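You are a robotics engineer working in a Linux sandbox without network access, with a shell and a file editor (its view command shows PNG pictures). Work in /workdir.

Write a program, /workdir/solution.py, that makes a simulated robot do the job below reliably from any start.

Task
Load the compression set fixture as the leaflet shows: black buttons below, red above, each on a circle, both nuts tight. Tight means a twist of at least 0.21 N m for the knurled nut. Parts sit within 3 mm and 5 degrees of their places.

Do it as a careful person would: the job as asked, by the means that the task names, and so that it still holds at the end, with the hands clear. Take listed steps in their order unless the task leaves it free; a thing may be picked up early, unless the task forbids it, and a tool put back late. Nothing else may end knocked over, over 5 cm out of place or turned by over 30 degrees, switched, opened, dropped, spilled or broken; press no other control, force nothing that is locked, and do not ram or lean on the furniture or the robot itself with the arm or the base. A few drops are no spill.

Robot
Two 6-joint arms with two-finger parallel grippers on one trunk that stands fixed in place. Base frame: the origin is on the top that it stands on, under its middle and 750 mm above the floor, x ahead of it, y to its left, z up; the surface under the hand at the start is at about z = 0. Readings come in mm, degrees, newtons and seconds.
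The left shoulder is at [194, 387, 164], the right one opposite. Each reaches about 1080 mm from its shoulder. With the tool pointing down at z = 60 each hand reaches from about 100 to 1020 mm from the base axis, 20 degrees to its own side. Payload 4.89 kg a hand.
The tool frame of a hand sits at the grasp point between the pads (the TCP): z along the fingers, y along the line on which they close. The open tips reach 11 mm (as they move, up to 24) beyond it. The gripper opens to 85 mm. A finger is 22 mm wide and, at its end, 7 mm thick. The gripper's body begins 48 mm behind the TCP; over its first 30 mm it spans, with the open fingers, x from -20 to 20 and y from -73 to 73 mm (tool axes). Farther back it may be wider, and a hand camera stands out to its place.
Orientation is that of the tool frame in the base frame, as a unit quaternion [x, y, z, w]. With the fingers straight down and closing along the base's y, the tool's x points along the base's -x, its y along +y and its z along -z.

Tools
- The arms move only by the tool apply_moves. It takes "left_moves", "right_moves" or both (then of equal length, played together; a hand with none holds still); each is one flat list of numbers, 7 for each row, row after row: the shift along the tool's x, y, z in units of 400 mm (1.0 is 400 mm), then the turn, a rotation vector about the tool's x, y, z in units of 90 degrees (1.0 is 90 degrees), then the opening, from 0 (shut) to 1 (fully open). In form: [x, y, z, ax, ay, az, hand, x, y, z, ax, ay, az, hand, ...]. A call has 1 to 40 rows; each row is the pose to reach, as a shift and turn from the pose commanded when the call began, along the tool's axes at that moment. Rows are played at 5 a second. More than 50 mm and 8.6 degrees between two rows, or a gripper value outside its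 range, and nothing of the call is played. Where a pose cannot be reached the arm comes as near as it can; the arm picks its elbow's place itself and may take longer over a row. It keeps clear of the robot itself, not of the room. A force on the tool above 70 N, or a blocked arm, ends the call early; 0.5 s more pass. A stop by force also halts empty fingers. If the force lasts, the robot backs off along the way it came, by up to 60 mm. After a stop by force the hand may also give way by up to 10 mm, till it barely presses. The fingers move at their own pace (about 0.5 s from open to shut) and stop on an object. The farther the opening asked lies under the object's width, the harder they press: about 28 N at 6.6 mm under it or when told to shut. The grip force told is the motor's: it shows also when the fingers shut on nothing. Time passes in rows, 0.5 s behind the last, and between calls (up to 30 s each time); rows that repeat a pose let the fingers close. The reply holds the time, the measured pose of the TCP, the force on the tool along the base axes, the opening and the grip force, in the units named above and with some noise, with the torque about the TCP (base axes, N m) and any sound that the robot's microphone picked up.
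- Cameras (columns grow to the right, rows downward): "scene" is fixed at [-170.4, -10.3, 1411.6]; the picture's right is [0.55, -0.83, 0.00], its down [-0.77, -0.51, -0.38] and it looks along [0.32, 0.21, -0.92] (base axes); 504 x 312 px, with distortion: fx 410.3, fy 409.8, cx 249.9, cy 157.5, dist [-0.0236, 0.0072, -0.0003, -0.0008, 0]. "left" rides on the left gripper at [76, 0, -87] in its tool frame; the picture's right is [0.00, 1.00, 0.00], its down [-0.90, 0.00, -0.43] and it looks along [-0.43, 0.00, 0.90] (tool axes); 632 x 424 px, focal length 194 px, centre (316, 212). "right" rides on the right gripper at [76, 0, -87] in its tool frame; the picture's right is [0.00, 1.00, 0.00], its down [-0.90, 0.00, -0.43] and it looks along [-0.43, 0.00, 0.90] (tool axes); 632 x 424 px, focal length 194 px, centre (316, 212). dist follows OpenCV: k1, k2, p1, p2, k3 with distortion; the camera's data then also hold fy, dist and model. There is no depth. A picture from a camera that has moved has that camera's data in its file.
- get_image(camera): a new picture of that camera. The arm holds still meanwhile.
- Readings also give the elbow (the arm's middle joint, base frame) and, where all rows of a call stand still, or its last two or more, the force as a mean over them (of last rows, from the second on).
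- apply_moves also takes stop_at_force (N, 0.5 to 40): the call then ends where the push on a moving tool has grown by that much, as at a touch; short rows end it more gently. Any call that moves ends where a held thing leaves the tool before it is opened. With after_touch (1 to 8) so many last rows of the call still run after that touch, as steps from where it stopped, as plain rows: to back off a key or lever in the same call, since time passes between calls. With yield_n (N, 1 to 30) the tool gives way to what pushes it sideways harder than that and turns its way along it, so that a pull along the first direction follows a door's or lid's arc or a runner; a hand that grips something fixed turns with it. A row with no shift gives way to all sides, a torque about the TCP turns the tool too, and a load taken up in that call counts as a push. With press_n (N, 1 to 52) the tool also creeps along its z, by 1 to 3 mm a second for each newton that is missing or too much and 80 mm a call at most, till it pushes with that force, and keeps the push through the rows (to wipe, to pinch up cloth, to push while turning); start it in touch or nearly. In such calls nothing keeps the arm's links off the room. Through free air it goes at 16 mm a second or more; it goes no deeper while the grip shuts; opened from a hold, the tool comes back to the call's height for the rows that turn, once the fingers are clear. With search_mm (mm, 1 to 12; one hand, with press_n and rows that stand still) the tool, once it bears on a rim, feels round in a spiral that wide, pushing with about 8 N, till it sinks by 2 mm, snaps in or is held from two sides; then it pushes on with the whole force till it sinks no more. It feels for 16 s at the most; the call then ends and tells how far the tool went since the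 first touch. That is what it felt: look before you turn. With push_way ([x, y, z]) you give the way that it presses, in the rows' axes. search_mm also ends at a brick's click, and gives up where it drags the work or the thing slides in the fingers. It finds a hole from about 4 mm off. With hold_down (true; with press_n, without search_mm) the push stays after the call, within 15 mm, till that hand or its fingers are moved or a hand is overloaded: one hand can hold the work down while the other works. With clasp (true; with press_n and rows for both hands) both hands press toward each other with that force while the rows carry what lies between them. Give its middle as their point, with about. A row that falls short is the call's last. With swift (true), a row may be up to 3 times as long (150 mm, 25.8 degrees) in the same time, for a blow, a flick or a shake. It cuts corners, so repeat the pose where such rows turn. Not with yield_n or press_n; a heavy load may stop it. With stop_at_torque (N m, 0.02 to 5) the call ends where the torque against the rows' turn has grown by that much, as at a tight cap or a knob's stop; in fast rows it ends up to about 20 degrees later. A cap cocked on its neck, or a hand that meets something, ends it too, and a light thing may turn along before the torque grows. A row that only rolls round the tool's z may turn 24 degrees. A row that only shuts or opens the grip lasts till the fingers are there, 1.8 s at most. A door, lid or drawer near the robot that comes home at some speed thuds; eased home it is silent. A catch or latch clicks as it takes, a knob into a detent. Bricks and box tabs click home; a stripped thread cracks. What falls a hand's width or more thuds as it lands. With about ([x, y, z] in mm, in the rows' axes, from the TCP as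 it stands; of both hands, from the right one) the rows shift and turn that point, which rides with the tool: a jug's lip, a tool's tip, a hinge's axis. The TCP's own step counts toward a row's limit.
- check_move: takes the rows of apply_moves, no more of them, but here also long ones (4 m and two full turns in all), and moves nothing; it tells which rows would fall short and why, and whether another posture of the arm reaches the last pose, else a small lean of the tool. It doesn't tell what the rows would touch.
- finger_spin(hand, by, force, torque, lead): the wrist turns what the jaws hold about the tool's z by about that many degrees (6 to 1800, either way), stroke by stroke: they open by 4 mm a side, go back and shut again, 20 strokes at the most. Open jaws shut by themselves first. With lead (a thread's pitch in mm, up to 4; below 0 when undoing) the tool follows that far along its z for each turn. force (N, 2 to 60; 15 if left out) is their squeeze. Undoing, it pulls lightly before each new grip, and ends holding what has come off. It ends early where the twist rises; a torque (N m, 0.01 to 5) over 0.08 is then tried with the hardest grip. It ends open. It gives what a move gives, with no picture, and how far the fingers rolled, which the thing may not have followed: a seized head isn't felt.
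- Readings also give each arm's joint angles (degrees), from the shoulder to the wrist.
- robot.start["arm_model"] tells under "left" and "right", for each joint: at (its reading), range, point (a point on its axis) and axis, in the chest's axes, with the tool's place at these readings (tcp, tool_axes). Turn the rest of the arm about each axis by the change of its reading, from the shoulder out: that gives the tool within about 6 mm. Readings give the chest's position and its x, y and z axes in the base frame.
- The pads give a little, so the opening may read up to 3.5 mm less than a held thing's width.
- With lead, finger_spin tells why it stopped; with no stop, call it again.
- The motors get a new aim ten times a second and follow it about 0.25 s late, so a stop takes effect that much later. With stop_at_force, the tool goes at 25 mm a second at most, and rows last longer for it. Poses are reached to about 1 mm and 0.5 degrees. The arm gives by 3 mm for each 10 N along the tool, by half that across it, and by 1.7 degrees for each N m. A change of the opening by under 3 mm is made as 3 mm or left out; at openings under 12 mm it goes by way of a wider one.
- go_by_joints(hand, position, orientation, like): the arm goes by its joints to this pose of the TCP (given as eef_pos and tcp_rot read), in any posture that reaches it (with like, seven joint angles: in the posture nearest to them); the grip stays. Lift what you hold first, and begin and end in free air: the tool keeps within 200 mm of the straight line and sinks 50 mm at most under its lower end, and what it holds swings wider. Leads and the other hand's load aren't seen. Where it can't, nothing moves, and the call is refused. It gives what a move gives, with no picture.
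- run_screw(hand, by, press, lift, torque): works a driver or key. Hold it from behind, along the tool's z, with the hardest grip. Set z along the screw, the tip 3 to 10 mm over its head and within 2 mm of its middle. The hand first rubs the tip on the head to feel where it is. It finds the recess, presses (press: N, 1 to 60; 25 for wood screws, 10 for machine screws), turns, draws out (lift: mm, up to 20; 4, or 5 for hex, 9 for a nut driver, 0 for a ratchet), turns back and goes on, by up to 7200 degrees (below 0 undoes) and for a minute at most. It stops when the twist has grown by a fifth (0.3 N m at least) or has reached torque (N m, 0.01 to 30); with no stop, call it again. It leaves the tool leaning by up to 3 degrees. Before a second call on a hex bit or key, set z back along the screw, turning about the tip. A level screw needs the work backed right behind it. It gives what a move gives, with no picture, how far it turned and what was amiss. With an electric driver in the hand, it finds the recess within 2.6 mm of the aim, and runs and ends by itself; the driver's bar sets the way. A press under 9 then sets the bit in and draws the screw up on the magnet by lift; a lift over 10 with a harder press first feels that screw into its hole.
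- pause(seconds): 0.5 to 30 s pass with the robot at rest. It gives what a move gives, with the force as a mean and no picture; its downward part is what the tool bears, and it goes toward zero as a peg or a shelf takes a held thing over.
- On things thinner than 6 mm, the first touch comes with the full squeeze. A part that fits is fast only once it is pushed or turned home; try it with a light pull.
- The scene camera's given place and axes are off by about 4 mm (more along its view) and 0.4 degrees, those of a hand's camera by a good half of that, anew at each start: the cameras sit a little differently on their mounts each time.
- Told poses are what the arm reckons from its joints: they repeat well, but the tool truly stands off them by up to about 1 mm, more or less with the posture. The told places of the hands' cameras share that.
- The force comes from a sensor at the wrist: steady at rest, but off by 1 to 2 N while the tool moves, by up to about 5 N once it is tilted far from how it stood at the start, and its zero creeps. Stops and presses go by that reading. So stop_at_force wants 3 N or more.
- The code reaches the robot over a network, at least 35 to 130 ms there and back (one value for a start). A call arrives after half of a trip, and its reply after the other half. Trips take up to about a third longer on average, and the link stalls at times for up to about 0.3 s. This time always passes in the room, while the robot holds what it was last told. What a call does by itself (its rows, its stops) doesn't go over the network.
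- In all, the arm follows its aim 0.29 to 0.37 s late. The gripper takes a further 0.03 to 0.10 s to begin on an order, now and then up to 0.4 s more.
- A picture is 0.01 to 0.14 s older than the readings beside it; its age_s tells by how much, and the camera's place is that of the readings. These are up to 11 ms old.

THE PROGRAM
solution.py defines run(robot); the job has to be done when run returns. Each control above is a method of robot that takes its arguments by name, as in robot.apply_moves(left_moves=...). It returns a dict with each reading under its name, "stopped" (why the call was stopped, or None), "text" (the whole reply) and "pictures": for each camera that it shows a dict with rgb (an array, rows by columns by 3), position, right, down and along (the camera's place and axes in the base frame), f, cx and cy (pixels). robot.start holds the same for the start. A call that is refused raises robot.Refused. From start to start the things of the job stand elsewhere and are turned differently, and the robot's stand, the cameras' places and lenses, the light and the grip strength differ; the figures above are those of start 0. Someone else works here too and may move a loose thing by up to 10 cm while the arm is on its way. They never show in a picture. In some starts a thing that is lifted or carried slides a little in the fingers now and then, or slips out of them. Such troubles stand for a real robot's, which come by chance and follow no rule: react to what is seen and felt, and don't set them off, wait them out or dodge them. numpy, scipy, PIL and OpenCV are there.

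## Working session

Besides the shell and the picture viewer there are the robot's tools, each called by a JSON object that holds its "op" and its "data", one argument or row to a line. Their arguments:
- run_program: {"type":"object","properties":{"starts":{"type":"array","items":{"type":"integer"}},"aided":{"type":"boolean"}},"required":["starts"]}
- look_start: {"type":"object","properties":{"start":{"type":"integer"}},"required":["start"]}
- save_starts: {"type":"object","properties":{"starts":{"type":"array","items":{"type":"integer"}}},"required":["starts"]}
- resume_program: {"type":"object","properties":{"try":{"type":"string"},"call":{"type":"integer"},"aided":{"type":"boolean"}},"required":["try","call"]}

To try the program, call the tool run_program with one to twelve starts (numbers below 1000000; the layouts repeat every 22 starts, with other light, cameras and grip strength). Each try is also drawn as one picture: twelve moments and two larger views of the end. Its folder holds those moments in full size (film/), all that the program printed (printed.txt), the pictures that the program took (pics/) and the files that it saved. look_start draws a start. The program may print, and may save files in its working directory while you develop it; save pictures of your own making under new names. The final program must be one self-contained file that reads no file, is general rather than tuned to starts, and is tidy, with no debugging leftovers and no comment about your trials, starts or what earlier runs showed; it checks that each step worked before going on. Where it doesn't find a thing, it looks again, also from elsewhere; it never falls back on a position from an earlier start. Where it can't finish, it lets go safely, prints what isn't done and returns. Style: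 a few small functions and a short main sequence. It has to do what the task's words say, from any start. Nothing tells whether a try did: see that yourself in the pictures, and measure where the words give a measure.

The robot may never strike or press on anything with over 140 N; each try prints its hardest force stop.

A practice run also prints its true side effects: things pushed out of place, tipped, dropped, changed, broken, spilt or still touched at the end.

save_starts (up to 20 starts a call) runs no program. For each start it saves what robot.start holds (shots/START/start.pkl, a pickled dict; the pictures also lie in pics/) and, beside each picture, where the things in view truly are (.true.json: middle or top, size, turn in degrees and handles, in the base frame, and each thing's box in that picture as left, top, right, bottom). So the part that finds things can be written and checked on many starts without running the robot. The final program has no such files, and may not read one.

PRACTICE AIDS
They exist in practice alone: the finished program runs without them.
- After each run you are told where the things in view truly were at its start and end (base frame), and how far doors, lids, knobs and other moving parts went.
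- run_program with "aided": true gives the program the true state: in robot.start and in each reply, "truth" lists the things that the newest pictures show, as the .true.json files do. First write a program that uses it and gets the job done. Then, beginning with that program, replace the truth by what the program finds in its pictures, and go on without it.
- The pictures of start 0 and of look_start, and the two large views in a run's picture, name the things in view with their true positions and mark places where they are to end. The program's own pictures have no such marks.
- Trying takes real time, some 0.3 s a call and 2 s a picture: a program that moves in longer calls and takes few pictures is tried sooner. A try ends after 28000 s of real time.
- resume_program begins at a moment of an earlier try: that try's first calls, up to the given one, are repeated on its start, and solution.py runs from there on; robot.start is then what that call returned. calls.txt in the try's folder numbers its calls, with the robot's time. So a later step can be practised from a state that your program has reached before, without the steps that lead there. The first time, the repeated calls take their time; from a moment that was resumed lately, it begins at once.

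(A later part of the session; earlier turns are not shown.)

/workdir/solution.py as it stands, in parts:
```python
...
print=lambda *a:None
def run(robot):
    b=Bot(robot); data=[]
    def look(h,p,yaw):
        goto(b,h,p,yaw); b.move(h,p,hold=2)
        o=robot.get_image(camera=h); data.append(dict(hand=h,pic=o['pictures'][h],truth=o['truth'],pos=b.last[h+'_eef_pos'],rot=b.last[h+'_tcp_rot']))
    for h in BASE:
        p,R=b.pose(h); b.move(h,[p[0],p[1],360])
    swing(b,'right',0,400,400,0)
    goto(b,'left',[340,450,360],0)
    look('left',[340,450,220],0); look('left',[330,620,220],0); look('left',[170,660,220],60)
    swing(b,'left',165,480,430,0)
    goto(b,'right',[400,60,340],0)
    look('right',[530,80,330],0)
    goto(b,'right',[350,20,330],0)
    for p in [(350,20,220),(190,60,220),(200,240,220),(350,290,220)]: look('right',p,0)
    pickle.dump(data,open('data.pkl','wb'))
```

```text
truly, at the start (base frame, mm): fixture base middle [332.0, 337.0, 34.0], turned -91.0 degrees; set button middle [190.0, 309.0, 6.0], turned 157.0 degrees; set button middle [437.0, 78.0, 6.0], turned -162.0 degrees; set button middle [166.0, 113.0, 6.0], turned -112.0 degrees; spacer ring middle [423.0, 307.0, 5.0], turned 83.0 degrees; spacer ring middle [192.0, 363.0, 5.0], turned -120.0 degrees; platen middle [231.0, 620.0, 18.0], turned -90.0 degrees; set button middle [254.0, 298.0, 6.0], turned 18.0 degrees; set button middle [253.0, 370.0, 6.0], turned -159.0 degrees; set button middle [152.0, 4.0, 6.0], turned 155.0 degrees; spacer ring middle [407.0, 425.0, 5.0], turned 19.0 degrees; spacer ring middle [259.0, 227.0, 5.0], turned 84.0 degrees; platen middle [327.0, 621.0, 18.0], turned -90.0 degrees; knurled nut middle [395.0, 508.0, 9.0], turned -134.0 degrees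; knurled nut middle [211.0, 167.0, 9.0], turned 88.0 degrees; plate rest middle [279.0, 621.0, 7.0], turned -90.0 degrees
truly, at the end (base frame, mm): fixture base middle [332.0, 337.0, 34.0], turned -91.0 degrees; set button middle [190.0, 309.0, 6.0], turned 157.0 degrees; set button middle [437.0, 78.0, 6.0], turned -162.0 degrees; set button middle [166.0, 113.0, 6.0], turned -112.0 degrees; spacer ring middle [423.0, 307.0, 5.0], turned 83.0 degrees; spacer ring middle [192.0, 363.0, 5.0], turned -120.0 degrees; platen middle [231.0, 620.0, 18.0], turned -90.0 degrees; set button middle [254.0, 298.0, 6.0], turned 18.0 degrees; set button middle [253.0, 370.0, 6.0], turned -159.0 degrees; set button middle [152.0, 4.0, 6.0], turned 155.0 degrees; spacer ring middle [407.0, 425.0, 5.0], turned 19.0 degrees; spacer ring middle [259.0, 227.0, 5.0], turned 84.0 degrees; platen middle [327.0, 621.0, 18.0], turned -90.0 degrees; knurled nut middle [395.0, 508.0, 9.0], turned -134.0 degrees; knurled nut middle [211.0, 167.0, 9.0], turned 88.0 degrees; leaflet middle [604.0, 327.0, 133.0], turned -88.0 degrees
.2 0.1 [-74.9, -12.8, 0.0, 99.3, 86.6, 90.1, -74.9] []
move right [387.4  31.9 360. ] -> [387.4, 32.2, 360.2] None [-0.6, 0.0, -0.1] 85.2 0.1 [40.2, 6.8, 0.0, 80.8, 87.5, 90.0, 40.2] []
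swing right [ 437. -286.  400.] [436.9, -286.4, 400.4] None [-0.1, -14.9, 0.0, 94.9, 80.0, 89.9, -0.1]
swing left [340. 450. 360.] [339.7, 450.1, 359.8] None [-34.4, -33.6, 0.0, 111.3, 77.7, 90.2, -34.4]
swing left [340. 450. 220.] [340.0, 448.9, 220.5] None [-34.7, -34.7, 0.0, 132.2, 97.5, 89.7, -34.7]
move left [340 450 220] -> [340.6, 450.4, 219.8] None [0.2, -0.7, -0.7] 85.2 0.0 [-34.8, -34.6, 0.0, 132.2, 97.7, 89.7, -34.8] []
swing left [330. 620. 220.] [329.8, 620.3, 220.0] None [-60.1, -23.8, 0.0, 127.1, 102.8, 90.0, -60.1]
move left [330 620 220] -> [329.9, 620.0, 220.1] None [0.9, -0.3, -1.2] 85.2 0.1 [-59.9, -23.9, 0.0, 127.1, 103.0, 90.2, -59.9] []
swing left [170. 660. 220.] [170.2, 659.7, 219.5] None [-96.1, -38.6, 0.0, 133.7, 95.4, 89.8, -36.1]
move left [170 660 220] -> [170.1, 659.4, 220.5] None [0.5, -0.3, -0.4] 85.2 0.1 [-95.9, -38.5, 0.0, 133.5, 95.3, 89.9, -36.0] []
swing left [-351.  669.  430.] [-351.6, 668.8, 427.2] None [-165.0, -2.8, 0.0, 80.8, 77.8, 90.1, -0.1]
swing right [400.  60. 340.] [398.3, 59.9, 338.9] None [41.7, 10.9, 0.0, 79.1, 89.8, 90.1, 41.7]
swing right [530.  80. 330.] [530.6, 80.5, 330.7] None [35.5, 25.2, 0.0, 61.3, 86.9, 89.9, 35.1]
move right [530  80 330] -> [530.6, 80.5, 330.7] None [-0.3, 0.1, 0.2] 85.2 0.1 [35.5, 25.1, 0.0, 61.5, 87.1, 90.0, 35.1] []
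swing right [350.  20. 330.] [349.5, 20.0, 330.2] None [41.9, 2.3, 0.0, 90.1, 92.5, 90.0, 42.0]
swing right [350.  20. 220.] [349.6, 19.1, 220.4] None [41.8, 5.2, 0.0, 103.4, 108.2, 90.0, 41.9]
move right [350  20 220] -> [349.6, 20.2, 220.0] None [-0.2, 0.1, -0.2] 85.2 0.0 [41.9, 5.2, 0.0, 103.3, 108.3, 90.0, 42.0] []
swing right [190.  60. 220.] [190.3, 59.5, 219.7] None [59.2, 1.1, 0.0, 107.8, 108.7, 90.1, 59.3]
move right [190  60 220] -> [190.4, 60.6, 219.6] None [-0.5, 0.1, 0.5] 85.2 0.1 [59.2, 1.3, 0.0, 107.6, 108.7, 90.0, 59.2] []
swing right [200. 240. 220.] [198.8, 240.3, 221.1] None [66.6, 24.8, 0.0, 78.0, 102.9, 89.9, 66.7]
move right [200 240 220] -> [199.7, 239.9, 220.3] None [0.1, 0.0, 0.0] 85.2 0.1 [66.5, 24.7, 0.0, 78.3, 103.3, 89.8, 66.6] []
swing right [350. 290. 220.] [350.1, 289.9, 220.9] None [57.8, 38.4, 0.0, 56.6, 95.2, 90.1, 57.3]
move right [350 290 220] -> [350.2, 289.8, 219.8] None [0.2, 0.3, 0.2] 85.2 0.1 [57.8, 38.4, 0.0, 56.9, 95.5, 90.2, 57.3] []

start 6: the program ran to its end; ended at 42 s after 31 calls; force stops 0; side effects: none; picture: runs/005_start6/film.png
truly, at the start (base frame, mm): fixture base middle [309.0, 326.0, 34.0], turned 145.0 degrees; set button middle [416.0, 45.0, 6.0], turned 88.0 degrees; set button middle [153.0, 227.0, 6.0], turned 41.0 degrees; set button middle [194.0, 94.0, 6.0], turned 83.0 degrees; spacer ring middle [459.0, 454.0, 5.0], turned 173.0 degrees; spacer ring middle [452.0, 272.0, 5.0], turned -94.0 degrees; platen middle [217.0, 638.0, 18.0], turned -102.0 degrees; set button middle [515.0, 131.0, 6.0], turned -61.0 degrees; set button middle [15.0, 262.0, 6.0], turned 33.0 degrees; set button middle [338.0, 173.0, 6.0], turned 173.0 degrees; spacer ring middle [260.0,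 160.0, 5.0], turned 102.0 degrees; spacer ring middle [226.0, 48.0, 5.0], turned -76.0 degrees; platen middle [311.0, 618.0, 18.0], turned -102.0 degrees; knurled nut middle [412.0, 97.0, 9.0], turned 25.0 degrees; knurled nut middle [452.0, 514.0, 9.0], turned 98.0 degrees; leaflet middle [594.0, 385.0, 133.0], turned -89.0 degrees
truly, at the end (base frame, mm): fixture base middle [309.0, 326.0, 34.0], turned 145.0 degrees; set button middle [416.0, 45.0, 6.0], turned 88.0 degrees; set button middle [153.0, 227.0, 6.0], turned 41.0 degrees; set button middle [194.0, 94.0, 6.0], turned 83.0 degrees; spacer ring middle [459.0, 454.0, 5.0], turned 173.0 degrees; spacer ring middle [452.0, 272.0, 5.0], turned -94.0 degrees; platen middle [217.0, 638.0, 18.0], turned -102.0 degrees; set button middle [515.0, 131.0, 6.0], turned -61.0 degrees; set button middle [15.0, 262.0, 6.0], turned 33.0 degrees; set button middle [338.0, 173.0, 6.0], turned 173.0 degrees; spacer ring middle [260.0, 160.0, 5.0], turned 102.0 degrees; spacer ring middle [226.0, 48.0, 5.0], turned -76.0 degrees; platen middle [311.0, 618.0, 18.0], turned -102.0 degrees; knurled nut middle [412.0, 97.0, 9.0], turned 25.0 degrees; knurled nut middle [452.0, 514.0, 9.0], turned 98.0 degrees; leaflet middle [594.0, 385.0, 133.0], turned -89.0 degrees
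 [-32.9, -10.7, 0.0, 97.8, 87.2, 90.0, -32.9] []
move right [467.3  83.  360. ] -> [467.3, 83.0, 360.5] None [-0.4, -0.5, -0.7] 85.2 0.1 [39.1, 19.7, 0.0, 64.7, 84.4, 90.0, 39.1] []
swing right [ 437. -286.  400.] [436.4, -285.7, 399.7] None [0.0, -15.0, 0.0, 95.1, 80.2, 89.9, 0.0]
swing left [340. 450. 360.] [339.7, 449.9, 359.8] None [-34.6, -33.8, 0.0, 111.4, 77.8, 90.0, -34.5]
swing left [340. 450. 220.] [339.0, 449.7, 220.5] None [-34.6, -34.7, 0.0, 132.1, 97.3, 90.0, -34.6]
move left [340 450 220] -> [340.5, 449.9, 219.8] None [-0.4, 0.3, 0.3] 85.2 0.0 [-34.5, -34.4, 0.0, 132.2, 97.7, 90.0, -34.5] []
swing left [330. 620. 220.] [329.4, 620.5, 219.6] None [-60.2, -24.1, 0.0, 127.4, 103.2, 90.0, -60.1]
move left [330 620 220] -> [330.1, 619.7, 220.7] None [-0.4, 0.2, -0.1] 85.2 0.1 [-59.9, -24.1, 0.0, 127.3, 103.1, 90.0, -59.9] []
swing left [170. 660. 220.] [170.4, 659.5, 219.9] None [-95.6, -38.3, 0.0, 133.5, 95.4, 90.1, -35.4]
move left [170 660 220] -> [169.6, 660.2, 220.1] None [-0.2, -0.1, 0.2] 85.2 0.0 [-95.7, -38.2, 0.0, 133.5, 95.4, 90.3, -35.7] []
swing left [-351.  669.  430.] [-350.8, 669.3, 428.9] None [-164.9, -2.8, 0.0, 80.5, 77.4, 90.0, 0.0]
swing right [400.  60. 340.] [399.8, 60.0, 339.8] None [41.6, 11.0, 0.0, 78.8, 89.7, 90.2, 41.6]
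swing right [530.  80. 330.] [530.9, 79.6, 330.0] None [35.4, 25.3, 0.0, 61.2, 86.5, 89.8, 35.4]
move right [530  80 330] -> [529.9, 80.2, 330.2] None [-0.4, -0.2, -0.2] 85.2 0.0 [35.5, 25.2, 0.0, 61.4, 86.8, 89.8, 35.5] []
swing right [350.  20. 330.] [349.7, 19.4, 329.9] None [41.8, 2.3, 0.0, 90.1, 92.4, 90.0, 41.9]
swing right [350.  20. 220.] [350.4, 20.0, 220.2] None [41.8, 5.3, 0.0, 103.3, 108.3, 89.9, 41.9]
move right [350  20 220] -> [350.4, 20.0, 220.4] None [-0.4, 0.0, -0.3] 85.2 0.0 [41.8, 5.2, 0.0, 103.3, 108.3, 89.9, 41.9] []
swing right [190.  60. 220.] [188.8, 59.1, 219.1] None [59.5, 1.0, 0.0, 108.0, 109.0, 90.4, 59.1]
move right [190  60 220] -> [190.0, 60.5, 219.9] None [-0.3, 0.8, -0.7] 85.2 0.0 [59.3, 1.2, 0.0, 107.6, 108.8, 90.2, 58.9] []
swing right [200. 240. 220.] [201.1, 240.0, 220.8] None [66.5, 24.9, 0.0, 77.9, 102.8, 89.9, 66.4]
move right [200 240 220] -> [199.6, 239.4, 220.1] None [-0.2, -0.1, -0.2] 85.2 0.0 [66.5, 24.7, 0.0, 78.3, 103.2, 89.9, 66.5] []
swing right [350. 290. 220.] [350.7, 289.4, 220.0] None [57.7, 38.5, 0.0, 56.5, 94.9, 90.2, 58.2]
move right [350 290 220] -> [349.8, 290.0, 220.0] None [-0.4, -0.1, 0.0] 85.2 0.1 [57.8, 38.5, 0.0, 56.6, 95.1, 90.3, 58.3] []

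start 7: the program ran to its end; ended at 43 s after 31 calls; force stops 0; side effects: none; picture: runs/005_start7/film.png
truly, at the start (base frame, mm): fixture base middle [306.0, 402.0, 34.0], turned 25.0 degrees; set button middle [579.0, 130.0, 6.0], turned 159.0 degrees; set button middle [199.0, 105.0, 6.0], turned -176.0 degrees; set button middle [341.0, 135.0, 6.0], turned -167.0 degrees; spacer ring middle [575.0, 56.0, 5.0], turned -102.0 degrees; spacer ring middle [356.0, 205.0, 5.0], turned -133.0 degrees; platen middle [254.0, 638.0, 18.0], turned -96.0 degrees; set button middle [396.0, 54.0, 6.0], turned -82.0 degrees; set button middle [148.0, 361.0, 6.0], turned -95.0 degrees; set button middle [291.0, 30.0, 6.0], turned -89.0 degrees; spacer ring middle [448.0, 51.0, 5.0], turned -61.0 degrees; spacer ring middle [200.0, 49.0, 5.0], turned -31.0 degrees; platen middle [350.0, 628.0, 18.0], turned -96.0 degrees; knurled nut middle [421.0, 528.0, 9.0], turned 11.0 degrees; knurled nut middle [266.0, 241.0, 9.0], turned -23.0 degrees; plate rest middle [302.0, 633.0, 7.0], turned -96.0 degrees
truly, at the end (base frame, mm): fixture base middle [306.0, 402.0, 34.0], turned 25.0 degrees; set button middle [199.0, 105.0, 6.0], turned -176.0 degrees; set button middle [341.0, 135.0, 6.0], turned -167.0 degrees; spacer ring middle [575.0, 56.0, 5.0], turned -102.0 degrees; spacer ring middle [356.0, 205.0, 5.0], turned -133.0 degrees; platen middle [254.0, 638.0, 18.0], turned -96.0 degrees; set button middle [396.0, 54.0, 6.0], turned -82.0 degrees; set button middle [148.0, 361.0, 6.0], turned -95.0 degrees; set button middle [291.0, 30.0, 6.0], turned -89.0 degrees; spacer ring middle [448.0, 51.0, 5.0], turned -61.0 degrees; spacer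 ring middle [200.0, 49.0, 5.0], turned -31.0 degrees; platen middle [350.0, 628.0, 18.0], turned -96.0 degrees; knurled nut middle [421.0, 528.0, 9.0], turned 11.0 degrees; knurled nut middle [266.0, 241.0, 9.0], turned -23.0 degrees; leaflet middle [597.0, 401.0, 133.0], turned -90.0 degrees; inner tube middle [310.0, -29.0, 12.0], turned -90.0 degrees
.3 0.0 [-74.1, -11.7, 0.0, 98.5, 86.9, 90.0, -74.1] []
move right [384.2  57.8 360. ] -> [384.4, 57.8, 359.6] None [0.0, 0.5, -0.2] 85.3 0.1 [42.4, 9.5, 0.0, 77.8, 87.4, 90.0, 42.5] []
swing right [ 437. -286.  400.] [436.8, -285.8, 400.5] None [0.0, -15.0, 0.0, 95.0, 80.1, 89.9, 0.0]
swing left [340. 450. 360.] [339.8, 449.9, 359.4] None [-34.5, -33.7, 0.0, 111.3, 77.7, 90.1, -34.5]
swing left [340. 450. 220.] [339.9, 449.8, 220.8] None [-34.5, -34.5, 0.0, 132.0, 97.4, 90.0, -34.6]
move left [340 450 220] -> [340.8, 450.5, 219.8] None [-0.4, 0.1, 0.2] 85.3 0.0 [-34.6, -34.4, 0.0, 132.1, 97.7, 90.0, -34.6] []
swing left [330. 620. 220.] [329.4, 619.8, 220.1] None [-60.3, -24.2, 0.0, 127.3, 103.0, 89.8, -60.3]
move left [330 620 220] -> [329.9, 620.6, 220.1] None [0.1, -0.3, -0.4] 85.3 0.0 [-60.1, -24.0, 0.0, 127.3, 103.3, 90.0, -60.2] []
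swing left [170. 660. 220.] [170.3, 659.6, 219.4] None [-96.2, -38.4, 0.0, 133.6, 95.2, 89.7, -36.3]
move left [170 660 220] -> [170.2, 659.9, 220.0] None [0.4, 0.1, -0.7] 85.3 0.0 [-96.1, -38.4, 0.0, 133.5, 95.1, 89.8, -36.3] []
swing left [-351.  669.  430.] [-349.7, 667.3, 431.9] None [-165.1, -3.2, 0.0, 80.6, 77.6, 90.1, -0.1]
swing right [400.  60. 340.] [399.6, 60.2, 340.2] None [41.6, 11.0, 0.0, 78.9, 89.8, 90.1, 41.7]
swing right [530.  80. 330.] [530.6, 79.4, 329.0] None [35.4, 25.3, 0.0, 61.3, 86.6, 90.0, 35.5]
move right [530  80 330] -> [529.8, 80.1, 330.6] None [0.3, -0.1, -0.1] 85.3 0.0 [35.5, 25.4, 0.0, 61.0, 86.2, 89.9, 35.5] []
swing right [350.  20. 330.] [349.5, 20.0, 329.9] None [41.9, 2.4, 0.0, 90.1, 92.5, 89.9, 41.9]
swing right [350.  20. 220.] [349.8, 19.3, 219.7] None [41.8, 5.2, 0.0, 103.5, 108.5, 89.9, 41.8]
move right [350  20 220] -> [350.6, 19.9, 220.6] None [0.0, 0.3, 0.2] 85.3 0.1 [41.8, 5.2, 0.0, 103.3, 108.4, 89.9, 41.8] []
swing right [190.  60. 220.] [189.4, 60.1, 219.8] None [59.4, 1.1, 0.0, 107.8, 109.0, 90.2, 59.4]
move right [190  60 220] -> [189.8, 60.0, 219.7] None [0.8, 0.6, -0.2] 85.3 0.1 [59.3, 1.1, 0.0, 107.8, 108.9, 90.1, 59.3] []
swing right [200. 240. 220.] [199.9, 240.2, 220.1] None [66.6, 25.0, 0.0, 77.7, 102.6, 90.1, 66.7]
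move right [200 240 220] -> [200.1, 240.0, 220.4] None [-0.1, -0.2, -0.5] 85.3 0.0 [66.6, 24.9, 0.0, 77.9, 102.8, 90.1, 66.6] []
swing right [350. 290. 220.] [350.2, 290.0, 220.0] None [57.6, 38.5, 0.0, 56.7, 95.1, 89.6, 57.5]
move right [350 290 220] -> [350.2, 290.0, 219.9] None [-0.2, -0.1, -0.1] 85.3 0.1 [57.6, 38.4, 0.0, 56.8, 95.3, 89.6, 57.6] []

start 8: the program ran to its end; ended at 41 s after 31 calls; force stops 0; side effects: none; picture: runs/005_start8/film.png
truly, at the start (base frame, mm): fixture base middle [138.0, 194.0, 34.0], turned 13.0 degrees; set button middle [448.0, 186.0, 6.0], turned -99.0 degrees; set button middle [235.0, 65.0, 6.0], turned -131.0 degrees; set button middle [114.0, 88.0, 6.0], turned 92.0 degrees; spacer ring middle [425.0, 261.0, 5.0], turned 73.0 degrees; spacer ring middle [147.0, 31.0, 5.0], turned 85.0 degrees; platen middle [205.0, 420.0, 18.0], turned -82.0 degrees; set button middle [311.0, 61.0, 6.0], turned 136.0 degrees; set button middle [583.0, 12.0, 6.0], turned 131.0 degrees; set button middle [224.0, -41.0, 6.0], turned -80.0 degrees; spacer ring middle [451.0, 9.0, 5.0], turned 121.0 degrees; spacer ring middle [353.0, 240.0, 5.0], turned 76.0 degrees; platen middle [300.0, 433.0, 18.0], turned -82.0 degrees; knurled nut middle [410.0, 419.0, 9.0], turned 30.0 degrees; knurled nut middle [348.0, 143.0, 9.0], turned 75.0 degrees; leaflet middle [611.0, 267.0, 133.0], turned -90.0 degrees
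truly, at the end (base frame, mm): fixture base middle [138.0, 194.0, 34.0], turned 13.0 degrees; set button middle [448.0, 186.0, 6.0], turned -99.0 degrees; set button middle [235.0, 65.0, 6.0], turned -131.0 degrees; set button middle [114.0, 88.0, 6.0], turned 92.0 degrees; spacer ring middle [425.0, 261.0, 5.0], turned 73.0 degrees; spacer ring middle [147.0, 31.0, 5.0], turned 85.0 degrees; platen middle [205.0, 420.0, 18.0], turned -82.0 degrees; set button middle [311.0, 61.0, 6.0], turned 136.0 degrees; set button middle [583.0, 12.0, 6.0], turned 131.0 degrees; set button middle [224.0, -41.0, 6.0], turned -80.0 degrees; spacer ring middle [451.0, 9.0, 5.0], turned 121.0 degrees; spacer ring middle [353.0, 240.0, 5.0], turned 76.0 degrees; platen middle [300.0, 433.0, 18.0], turned -82.0 degrees; knurled nut middle [410.0, 419.0, 9.0], turned 30.0 degrees; knurled nut middle [348.0, 143.0, 9.0], turned 75.0 degrees; plate rest middle [253.0, 426.0, 7.0], turned -82.0 degrees
] 85.2 0.0 [-43.5, -7.0, 0.0, 94.6, 87.7, 90.0, -43.5] []
move right [465.8  90.6 360. ] -> [466.0, 90.6, 360.3] None [0.4, -0.3, 0.0] 85.2 0.0 [39.7, 20.4, 0.0, 63.7, 84.1, 90.0, 39.7] []
swing right [ 437. -286.  400.] [436.4, -286.1, 399.9] None [-0.1, -15.0, 0.0, 95.1, 80.1, 89.9, 0.0]
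swing left [340. 450. 360.] [339.4, 450.2, 359.5] None [-34.6, -33.8, 0.0, 111.4, 77.7, 90.0, -34.6]
swing left [340. 450. 220.] [340.1, 449.5, 220.6] None [-34.4, -34.5, 0.0, 132.0, 97.5, 90.0, -34.4]
move left [340 450 220] -> [340.3, 450.7, 219.7] None [-0.1, 1.1, 0.5] 85.2 0.1 [-34.6, -34.5, 0.0, 132.2, 97.7, 90.0, -34.6] []
swing left [330. 620. 220.] [330.3, 619.2, 219.7] None [-60.0, -24.1, 0.0, 127.4, 103.2, 89.9, -60.0]
move left [330 620 220] -> [329.9, 620.5, 220.4] None [-0.4, 0.4, 0.6] 85.2 0.0 [-60.1, -24.1, 0.0, 127.3, 103.2, 90.0, -60.1] []
swing left [170. 660. 220.] [169.9, 660.2, 219.9] None [-95.9, -38.1, 0.0, 133.4, 95.1, 90.0, -35.7]
move left [170 660 220] -> [170.0, 660.2, 219.9] None [0.0, 0.5, 0.3] 85.2 0.0 [-95.7, -38.0, 0.0, 133.3, 95.2, 90.1, -35.6] []
swing left [-351.  669.  430.] [-350.6, 668.4, 430.1] None [-165.1, -3.1, 0.0, 80.8, 77.8, 89.8, -0.3]
swing right [400.  60. 340.] [400.1, 60.4, 339.6] None [41.6, 11.1, 0.0, 78.8, 89.7, 90.1, 41.7]
swing right [530.  80. 330.] [530.7, 79.6, 330.6] None [35.4, 25.3, 0.0, 61.2, 86.5, 89.8, 35.4]
move right [530  80 330] -> [530.1, 80.5, 329.7] None [0.1, -1.0, 0.0] 85.2 0.1 [35.5, 25.2, 0.0, 61.5, 86.9, 89.9, 35.6] []
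swing right [350.  20. 330.] [349.7, 18.6, 330.6] None [41.8, 2.2, 0.0, 90.1, 92.4, 90.0, 41.9]
swing right [350.  20. 220.] [349.9, 20.3, 219.7] None [41.9, 5.2, 0.0, 103.4, 108.5, 89.9, 41.4]
move right [350  20 220] -> [349.8, 20.2, 220.0] None [0.4, 0.2, 1.0] 85.2 0.0 [41.9, 5.2, 0.0, 103.4, 108.5, 89.9, 41.4] []
swing right [190.  60. 220.] [190.3, 60.2, 220.0] None [59.4, 1.1, 0.0, 107.8, 108.9, 90.3, 59.4]
move right [190  60 220] -> [190.5, 60.2, 220.0] None [0.5, -0.2, 0.2] 85.2 0.0 [59.2, 1.1, 0.0, 107.7, 108.8, 90.1, 59.3] []
swing right [200. 240. 220.] [199.0, 239.2, 220.3] None [66.7, 24.9, 0.0, 77.9, 102.6, 90.2, 66.8]
move right [200 240 220] -> [200.0, 239.7, 220.1] None [0.2, -0.7, 0.0] 85.2 0.1 [66.6, 24.9, 0.0, 77.9, 102.8, 90.1, 66.7] []
swing right [350. 290. 220.] [349.9, 290.6, 219.2] None [57.6, 38.5, 0.0, 56.6, 95.2, 89.6, 57.7]
move right [350 290 220] -> [350.0, 290.5, 220.1] None [-0.5, -0.3, -0.2] 85.2 0.0 [57.6, 38.5, 0.0, 56.7, 95.2, 89.6, 57.7] []

start 9: the program ran to its end; ended at 43 s after 31 calls; force stops 0; side effects: none; picture: runs/005_start9/film.png
truly, at the start (base frame, mm): fixture base middle [295.0, 198.0, 34.0], turned -87.0 degrees; set button middle [408.0, 283.0, 6.0], turned -147.0 degrees; set button middle [568.0, -37.0, 6.0], turned 172.0 degrees; set button middle [88.0, 135.0, 6.0], turned -129.0 degrees; spacer ring middle [369.0, -64.0, 5.0], turned 25.0 degrees; spacer ring middle [208.0, 248.0, 5.0], turned -99.0 degrees; platen middle [281.0, 461.0, 18.0], turned -60.0 degrees; set button middle [169.0, 138.0, 6.0], turned -74.0 degrees; set button middle [183.0, 11.0, 6.0], turned 93.0 degrees; set button middle [353.0, 43.0, 6.0], turned 177.0 degrees; spacer ring middle [447.0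, 63.0, 5.0], turned -98.0 degrees; spacer ring middle [316.0, -15.0, 5.0], turned -9.0 degrees; platen middle [364.0, 509.0, 18.0], turned -60.0 degrees; knurled nut middle [148.0, 314.0, 9.0], turned 17.0 degrees; knurled nut middle [448.0, 215.0, 9.0], turned 50.0 degrees; leaflet middle [603.0, 359.0, 133.0], turned -92.0 degrees
truly, at the end (base frame, mm): fixture base middle [295.0, 198.0, 34.0], turned -87.0 degrees; set button middle [408.0, 283.0, 6.0], turned -147.0 degrees; set button middle [568.0, -37.0, 6.0], turned 172.0 degrees; set button middle [88.0, 135.0, 6.0], turned -129.0 degrees; spacer ring middle [369.0, -64.0, 5.0], turned 25.0 degrees; spacer ring middle [208.0, 248.0, 5.0], turned -99.0 degrees; platen middle [281.0, 461.0, 18.0], turned -60.0 degrees; set button middle [169.0, 138.0, 6.0], turned -74.0 degrees; set button middle [183.0, 11.0, 6.0], turned 93.0 degrees; set button middle [353.0, 43.0, 6.0], turned 177.0 degrees; spacer ring middle [447.0, 63.0, 5.0], turned -98.0 degrees; spacer ring middle [316.0, -15.0, 5.0], turned -9.0 degrees; platen middle [364.0, 509.0, 18.0], turned -60.0 degrees; knurled nut middle [148.0, 314.0, 9.0], turned 17.0 degrees; knurled nut middle [448.0, 215.0, 9.0], turned 50.0 degrees; leaflet middle [603.0, 359.0, 133.0], turned -92.0 degrees
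 0.1 [-29.4, -18.4, 0.0, 103.3, 84.9, 90.0, -29.4] []
move right [474.   13.2 360. ] -> [473.9, 12.9, 360.4] None [-0.8, 0.3, -1.0] 85.1 0.1 [33.4, 12.5, 0.0, 74.0, 86.6, 90.0, 33.3] []
swing right [ 437. -286.  400.] [436.7, -285.7, 399.6] None [-0.1, -14.9, 0.0, 95.1, 80.2, 89.8, -0.1]
swing left [340. 450. 360.] [340.1, 449.6, 359.2] None [-34.5, -33.7, 0.0, 111.4, 77.8, 89.9, -34.5]
swing left [340. 450. 220.] [339.9, 450.6, 220.5] None [-34.6, -34.5, 0.0, 132.0, 97.4, 90.0, -34.6]
move left [340 450 220] -> [340.0, 450.7, 220.5] None [1.2, -0.1, 1.2] 85.1 0.0 [-34.7, -34.5, 0.0, 132.1, 97.5, 90.0, -34.7] []
swing left [330. 620. 220.] [329.4, 619.4, 219.7] None [-60.2, -24.1, 0.0, 127.4, 103.1, 89.8, -60.2]
move left [330 620 220] -> [330.1, 620.0, 219.7] None [0.5, -0.4, 0.2] 85.1 0.1 [-60.0, -24.0, 0.0, 127.4, 103.3, 90.0, -60.0] []
swing left [170. 660. 220.] [170.5, 659.7, 220.6] None [-95.6, -38.1, 0.0, 133.3, 95.1, 90.1, -35.5]
move left [170 660 220] -> [169.6, 660.5, 220.4] None [0.8, 0.2, 1.3] 85.1 0.0 [-95.6, -38.0, 0.0, 133.3, 95.3, 90.3, -35.6] []
swing left [-351.  669.  430.] [-350.5, 668.5, 427.3] None [-165.0, -3.0, 0.0, 81.0, 77.8, 89.9, 0.0]
swing right [400.  60. 340.] [399.7, 60.1, 340.0] None [41.6, 11.0, 0.0, 78.9, 89.8, 90.0, 41.5]
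swing right [530.  80. 330.] [530.7, 79.7, 330.3] None [35.4, 25.5, 0.0, 60.8, 86.2, 89.9, 35.4]
move right [530  80 330] -> [529.8, 80.3, 330.1] None [-0.3, -0.3, -0.1] 85.1 0.1 [35.5, 25.3, 0.0, 61.1, 86.5, 90.0, 35.5] []
swing right [350.  20. 330.] [350.2, 19.2, 329.7] None [41.8, 2.3, 0.0, 90.2, 92.7, 90.0, 41.8]
swing right [350.  20. 220.] [349.0, 20.6, 219.7] None [42.0, 5.2, 0.0, 103.5, 108.6, 90.0, 42.0]
move right [350  20 220] -> [350.5, 19.7, 219.9] None [-0.6, -0.2, 0.1] 85.1 0.0 [41.8, 5.2, 0.0, 103.5, 108.6, 90.0, 41.8] []
swing right [190.  60. 220.] [189.2, 60.0, 220.8] None [59.4, 1.0, 0.0, 107.8, 108.9, 90.2, 59.4]
move right [190  60 220] -> [191.2, 60.2, 220.5] None [-0.4, -0.4, 0.7] 85.1 0.1 [59.1, 1.2, 0.0, 107.6, 108.8, 90.0, 59.1] []
swing right [200. 240. 220.] [199.0, 240.5, 219.7] None [66.7, 25.1, 0.0, 77.7, 102.6, 90.1, 66.7]
move right [200 240 220] -> [200.9, 239.4, 219.6] None [0.0, 0.1, 0.3] 85.1 0.0 [66.5, 24.9, 0.0, 78.1, 103.0, 90.0, 66.5] []
swing right [350. 290. 220.] [350.1, 289.9, 219.6] None [57.7, 38.6, 0.0, 56.4, 94.9, 89.9, 57.7]
move right [350 290 220] -> [349.3, 290.4, 220.4] None [-0.1, 0.3, -0.2] 85.1 0.0 [57.8, 38.5, 0.0, 56.4, 95.0, 90.0, 57.8] []

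start 10: the program ran to its end; ended at 41 s after 31 calls; force stops 0; side effects: none; picture: runs/005_start10/film.png
truly, at the start (base frame, mm): fixture base middle [290.0, 245.0, 34.0], turned -90.0 degrees; set button middle [408.0, 182.0, 6.0], turned 164.0 degrees; set button middle [183.0, 179.0, 6.0], turned 85.0 degrees; set button middle [511.0, -15.0, 6.0], turned -148.0 degrees; spacer ring middle [198.0, 294.0, 5.0], turned -125.0 degrees; spacer ring middle [185.0, 230.0, 5.0], turned 62.0 degrees; platen middle [319.0, 480.0, 18.0], turned -57.0 degrees; set button middle [207.0, 396.0, 6.0], turned 75.0 degrees; set button middle [259.0, -13.0, 6.0], turned -54.0 degrees; set button middle [168.0, 110.0, 6.0], turned -49.0 degrees; spacer ring middle [453.0, 243.0, 5.0], turned -148.0 degrees; spacer ring middle [314.0, 46.0, 5.0], turned 165.0 degrees; platen middle [400.0, 532.0, 18.0], turned -57.0 degrees; knurled nut middle [393.0, 31.0, 9.0], turned -77.0 degrees; knurled nut middle [86.0, 88.0, 9.0], turned -163.0 degrees; inner tube middle [310.0, -129.0, 12.0], turned -90.0 degrees
truly, at the end (base frame, mm): fixture base middle [290.0, 245.0, 34.0], turned -90.0 degrees; set button middle [408.0, 182.0, 6.0], turned 164.0 degrees; set button middle [183.0, 179.0, 6.0], turned 85.0 degrees; set button middle [511.0, -15.0, 6.0], turned -148.0 degrees; spacer ring middle [198.0, 294.0, 5.0], turned -125.0 degrees; spacer ring middle [185.0, 230.0, 5.0], turned 62.0 degrees; platen middle [319.0, 480.0, 18.0], turned -57.0 degrees; set button middle [207.0, 396.0, 6.0], turned 75.0 degrees; set button middle [259.0, -13.0, 6.0], turned -54.0 degrees; set button middle [168.0, 110.0, 6.0], turned -49.0 degrees; spacer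 ring middle [453.0, 243.0, 5.0], turned -148.0 degrees; spacer ring middle [314.0, 46.0, 5.0], turned 165.0 degrees; platen middle [400.0, 532.0, 18.0], turned -57.0 degrees; knurled nut middle [393.0, 31.0, 9.0], turned -77.0 degrees; knurled nut middle [86.0, 88.0, 9.0], turned -163.0 degrees; leaflet middle [601.0, 272.0, 133.0], turned -89.0 degrees
 85.0 0.0 [-75.3, -13.6, 0.0, 100.0, 86.5, 90.1, -75.4] []
move right [383.9  62.8 360. ] -> [384.2, 62.9, 360.0] None [-0.7, 0.7, -0.5] 85.0 0.1 [42.8, 9.9, 0.0, 77.3, 87.4, 89.9, 42.9] []
swing right [ 437. -286.  400.] [436.9, -286.3, 401.0] None [-0.2, -15.1, 0.0, 95.0, 80.2, 89.8, 0.0]
swing left [340. 450. 360.] [339.8, 450.4, 359.6] None [-34.5, -33.6, 0.0, 111.3, 77.8, 90.2, -34.5]
swing left [340. 450. 220.] [340.0, 449.2, 220.6] None [-34.7, -34.7, 0.0, 132.1, 97.4, 89.6, -34.8]
move left [340 450 220] -> [339.8, 450.1, 220.6] None [0.4, -0.3, 1.1] 85.0 0.2 [-34.9, -34.7, 0.0, 132.2, 97.5, 89.6, -35.0] []
swing left [330. 620. 220.] [329.4, 619.9, 219.4] None [-60.1, -24.0, 0.0, 127.3, 103.1, 90.0, -60.2]
move left [330 620 220] -> [330.1, 619.5, 220.2] None [0.2, 0.0, 0.3] 85.0 0.0 [-59.9, -24.0, 0.0, 127.2, 103.1, 90.1, -59.5] []
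swing left [170. 660. 220.] [170.2, 660.6, 220.1] None [-96.1, -38.3, 0.0, 133.6, 95.4, 89.7, -36.5]
move left [170 660 220] -> [170.3, 660.6, 220.0] None [0.8, -0.4, 0.5] 85.0 0.0 [-96.0, -38.3, 0.0, 133.5, 95.4, 89.8, -36.4] []
swing left [-351.  669.  430.] [-350.2, 666.8, 430.6] None [-165.2, -3.2, 0.0, 80.9, 77.8, 90.1, 0.2]
swing right [400.  60. 340.] [398.5, 60.1, 338.2] None [41.7, 11.1, 0.0, 78.9, 89.6, 90.2, 41.8]
swing right [530.  80. 330.] [530.4, 80.1, 330.5] None [35.5, 25.4, 0.0, 61.0, 86.4, 89.9, 35.1]
move right [530  80 330] -> [530.2, 80.2, 330.6] None [-0.6, 0.9, -0.2] 85.0 0.1 [35.5, 25.3, 0.0, 61.2, 86.6, 90.0, 35.1] []
swing right [350.  20. 330.] [350.0, 19.9, 329.4] None [41.9, 2.3, 0.0, 90.3, 92.9, 90.0, 41.5]
swing right [350.  20. 220.] [349.4, 20.1, 220.1] None [42.0, 5.3, 0.0, 103.2, 108.1, 90.1, 42.1]
move right [350  20 220] -> [349.5, 20.1, 220.3] None [-0.2, 0.5, 0.0] 85.0 0.0 [42.0, 5.3, 0.0, 103.2, 108.2, 90.1, 42.1] []
swing right [190.  60. 220.] [190.4, 60.5, 220.0] None [59.3, 1.1, 0.0, 107.9, 109.2, 90.2, 59.5]
move right [190  60 220] -> [189.9, 59.7, 220.0] None [0.0, 0.6, 0.3] 85.0 0.1 [59.2, 1.0, 0.0, 108.0, 109.1, 90.0, 59.4] []
swing right [200. 240. 220.] [200.2, 240.0, 219.8] None [66.6, 25.0, 0.0, 77.9, 102.9, 90.1, 66.7]
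move right [200 240 220] -> [200.2, 240.0, 220.8] None [-0.5, 0.2, 0.0] 85.0 0.0 [66.6, 24.8, 0.0, 78.0, 103.0, 90.0, 66.7] []
swing right [350. 290. 220.] [350.0, 289.9, 219.6] None [57.7, 38.6, 0.0, 56.5, 94.9, 89.9, 57.8]
move right [350 290 220] -> [349.9, 289.7, 219.4] None [-0.5, 0.0, -0.5] 85.0 0.0 [57.7, 38.5, 0.0, 56.6, 95.1, 90.0, 57.8] []
```

```bash
cd /workdir; sed -i 's/^def run(robot):/print=lambda *a:None\ndef run(robot):/' solution.py
```

```text
(no output)
```

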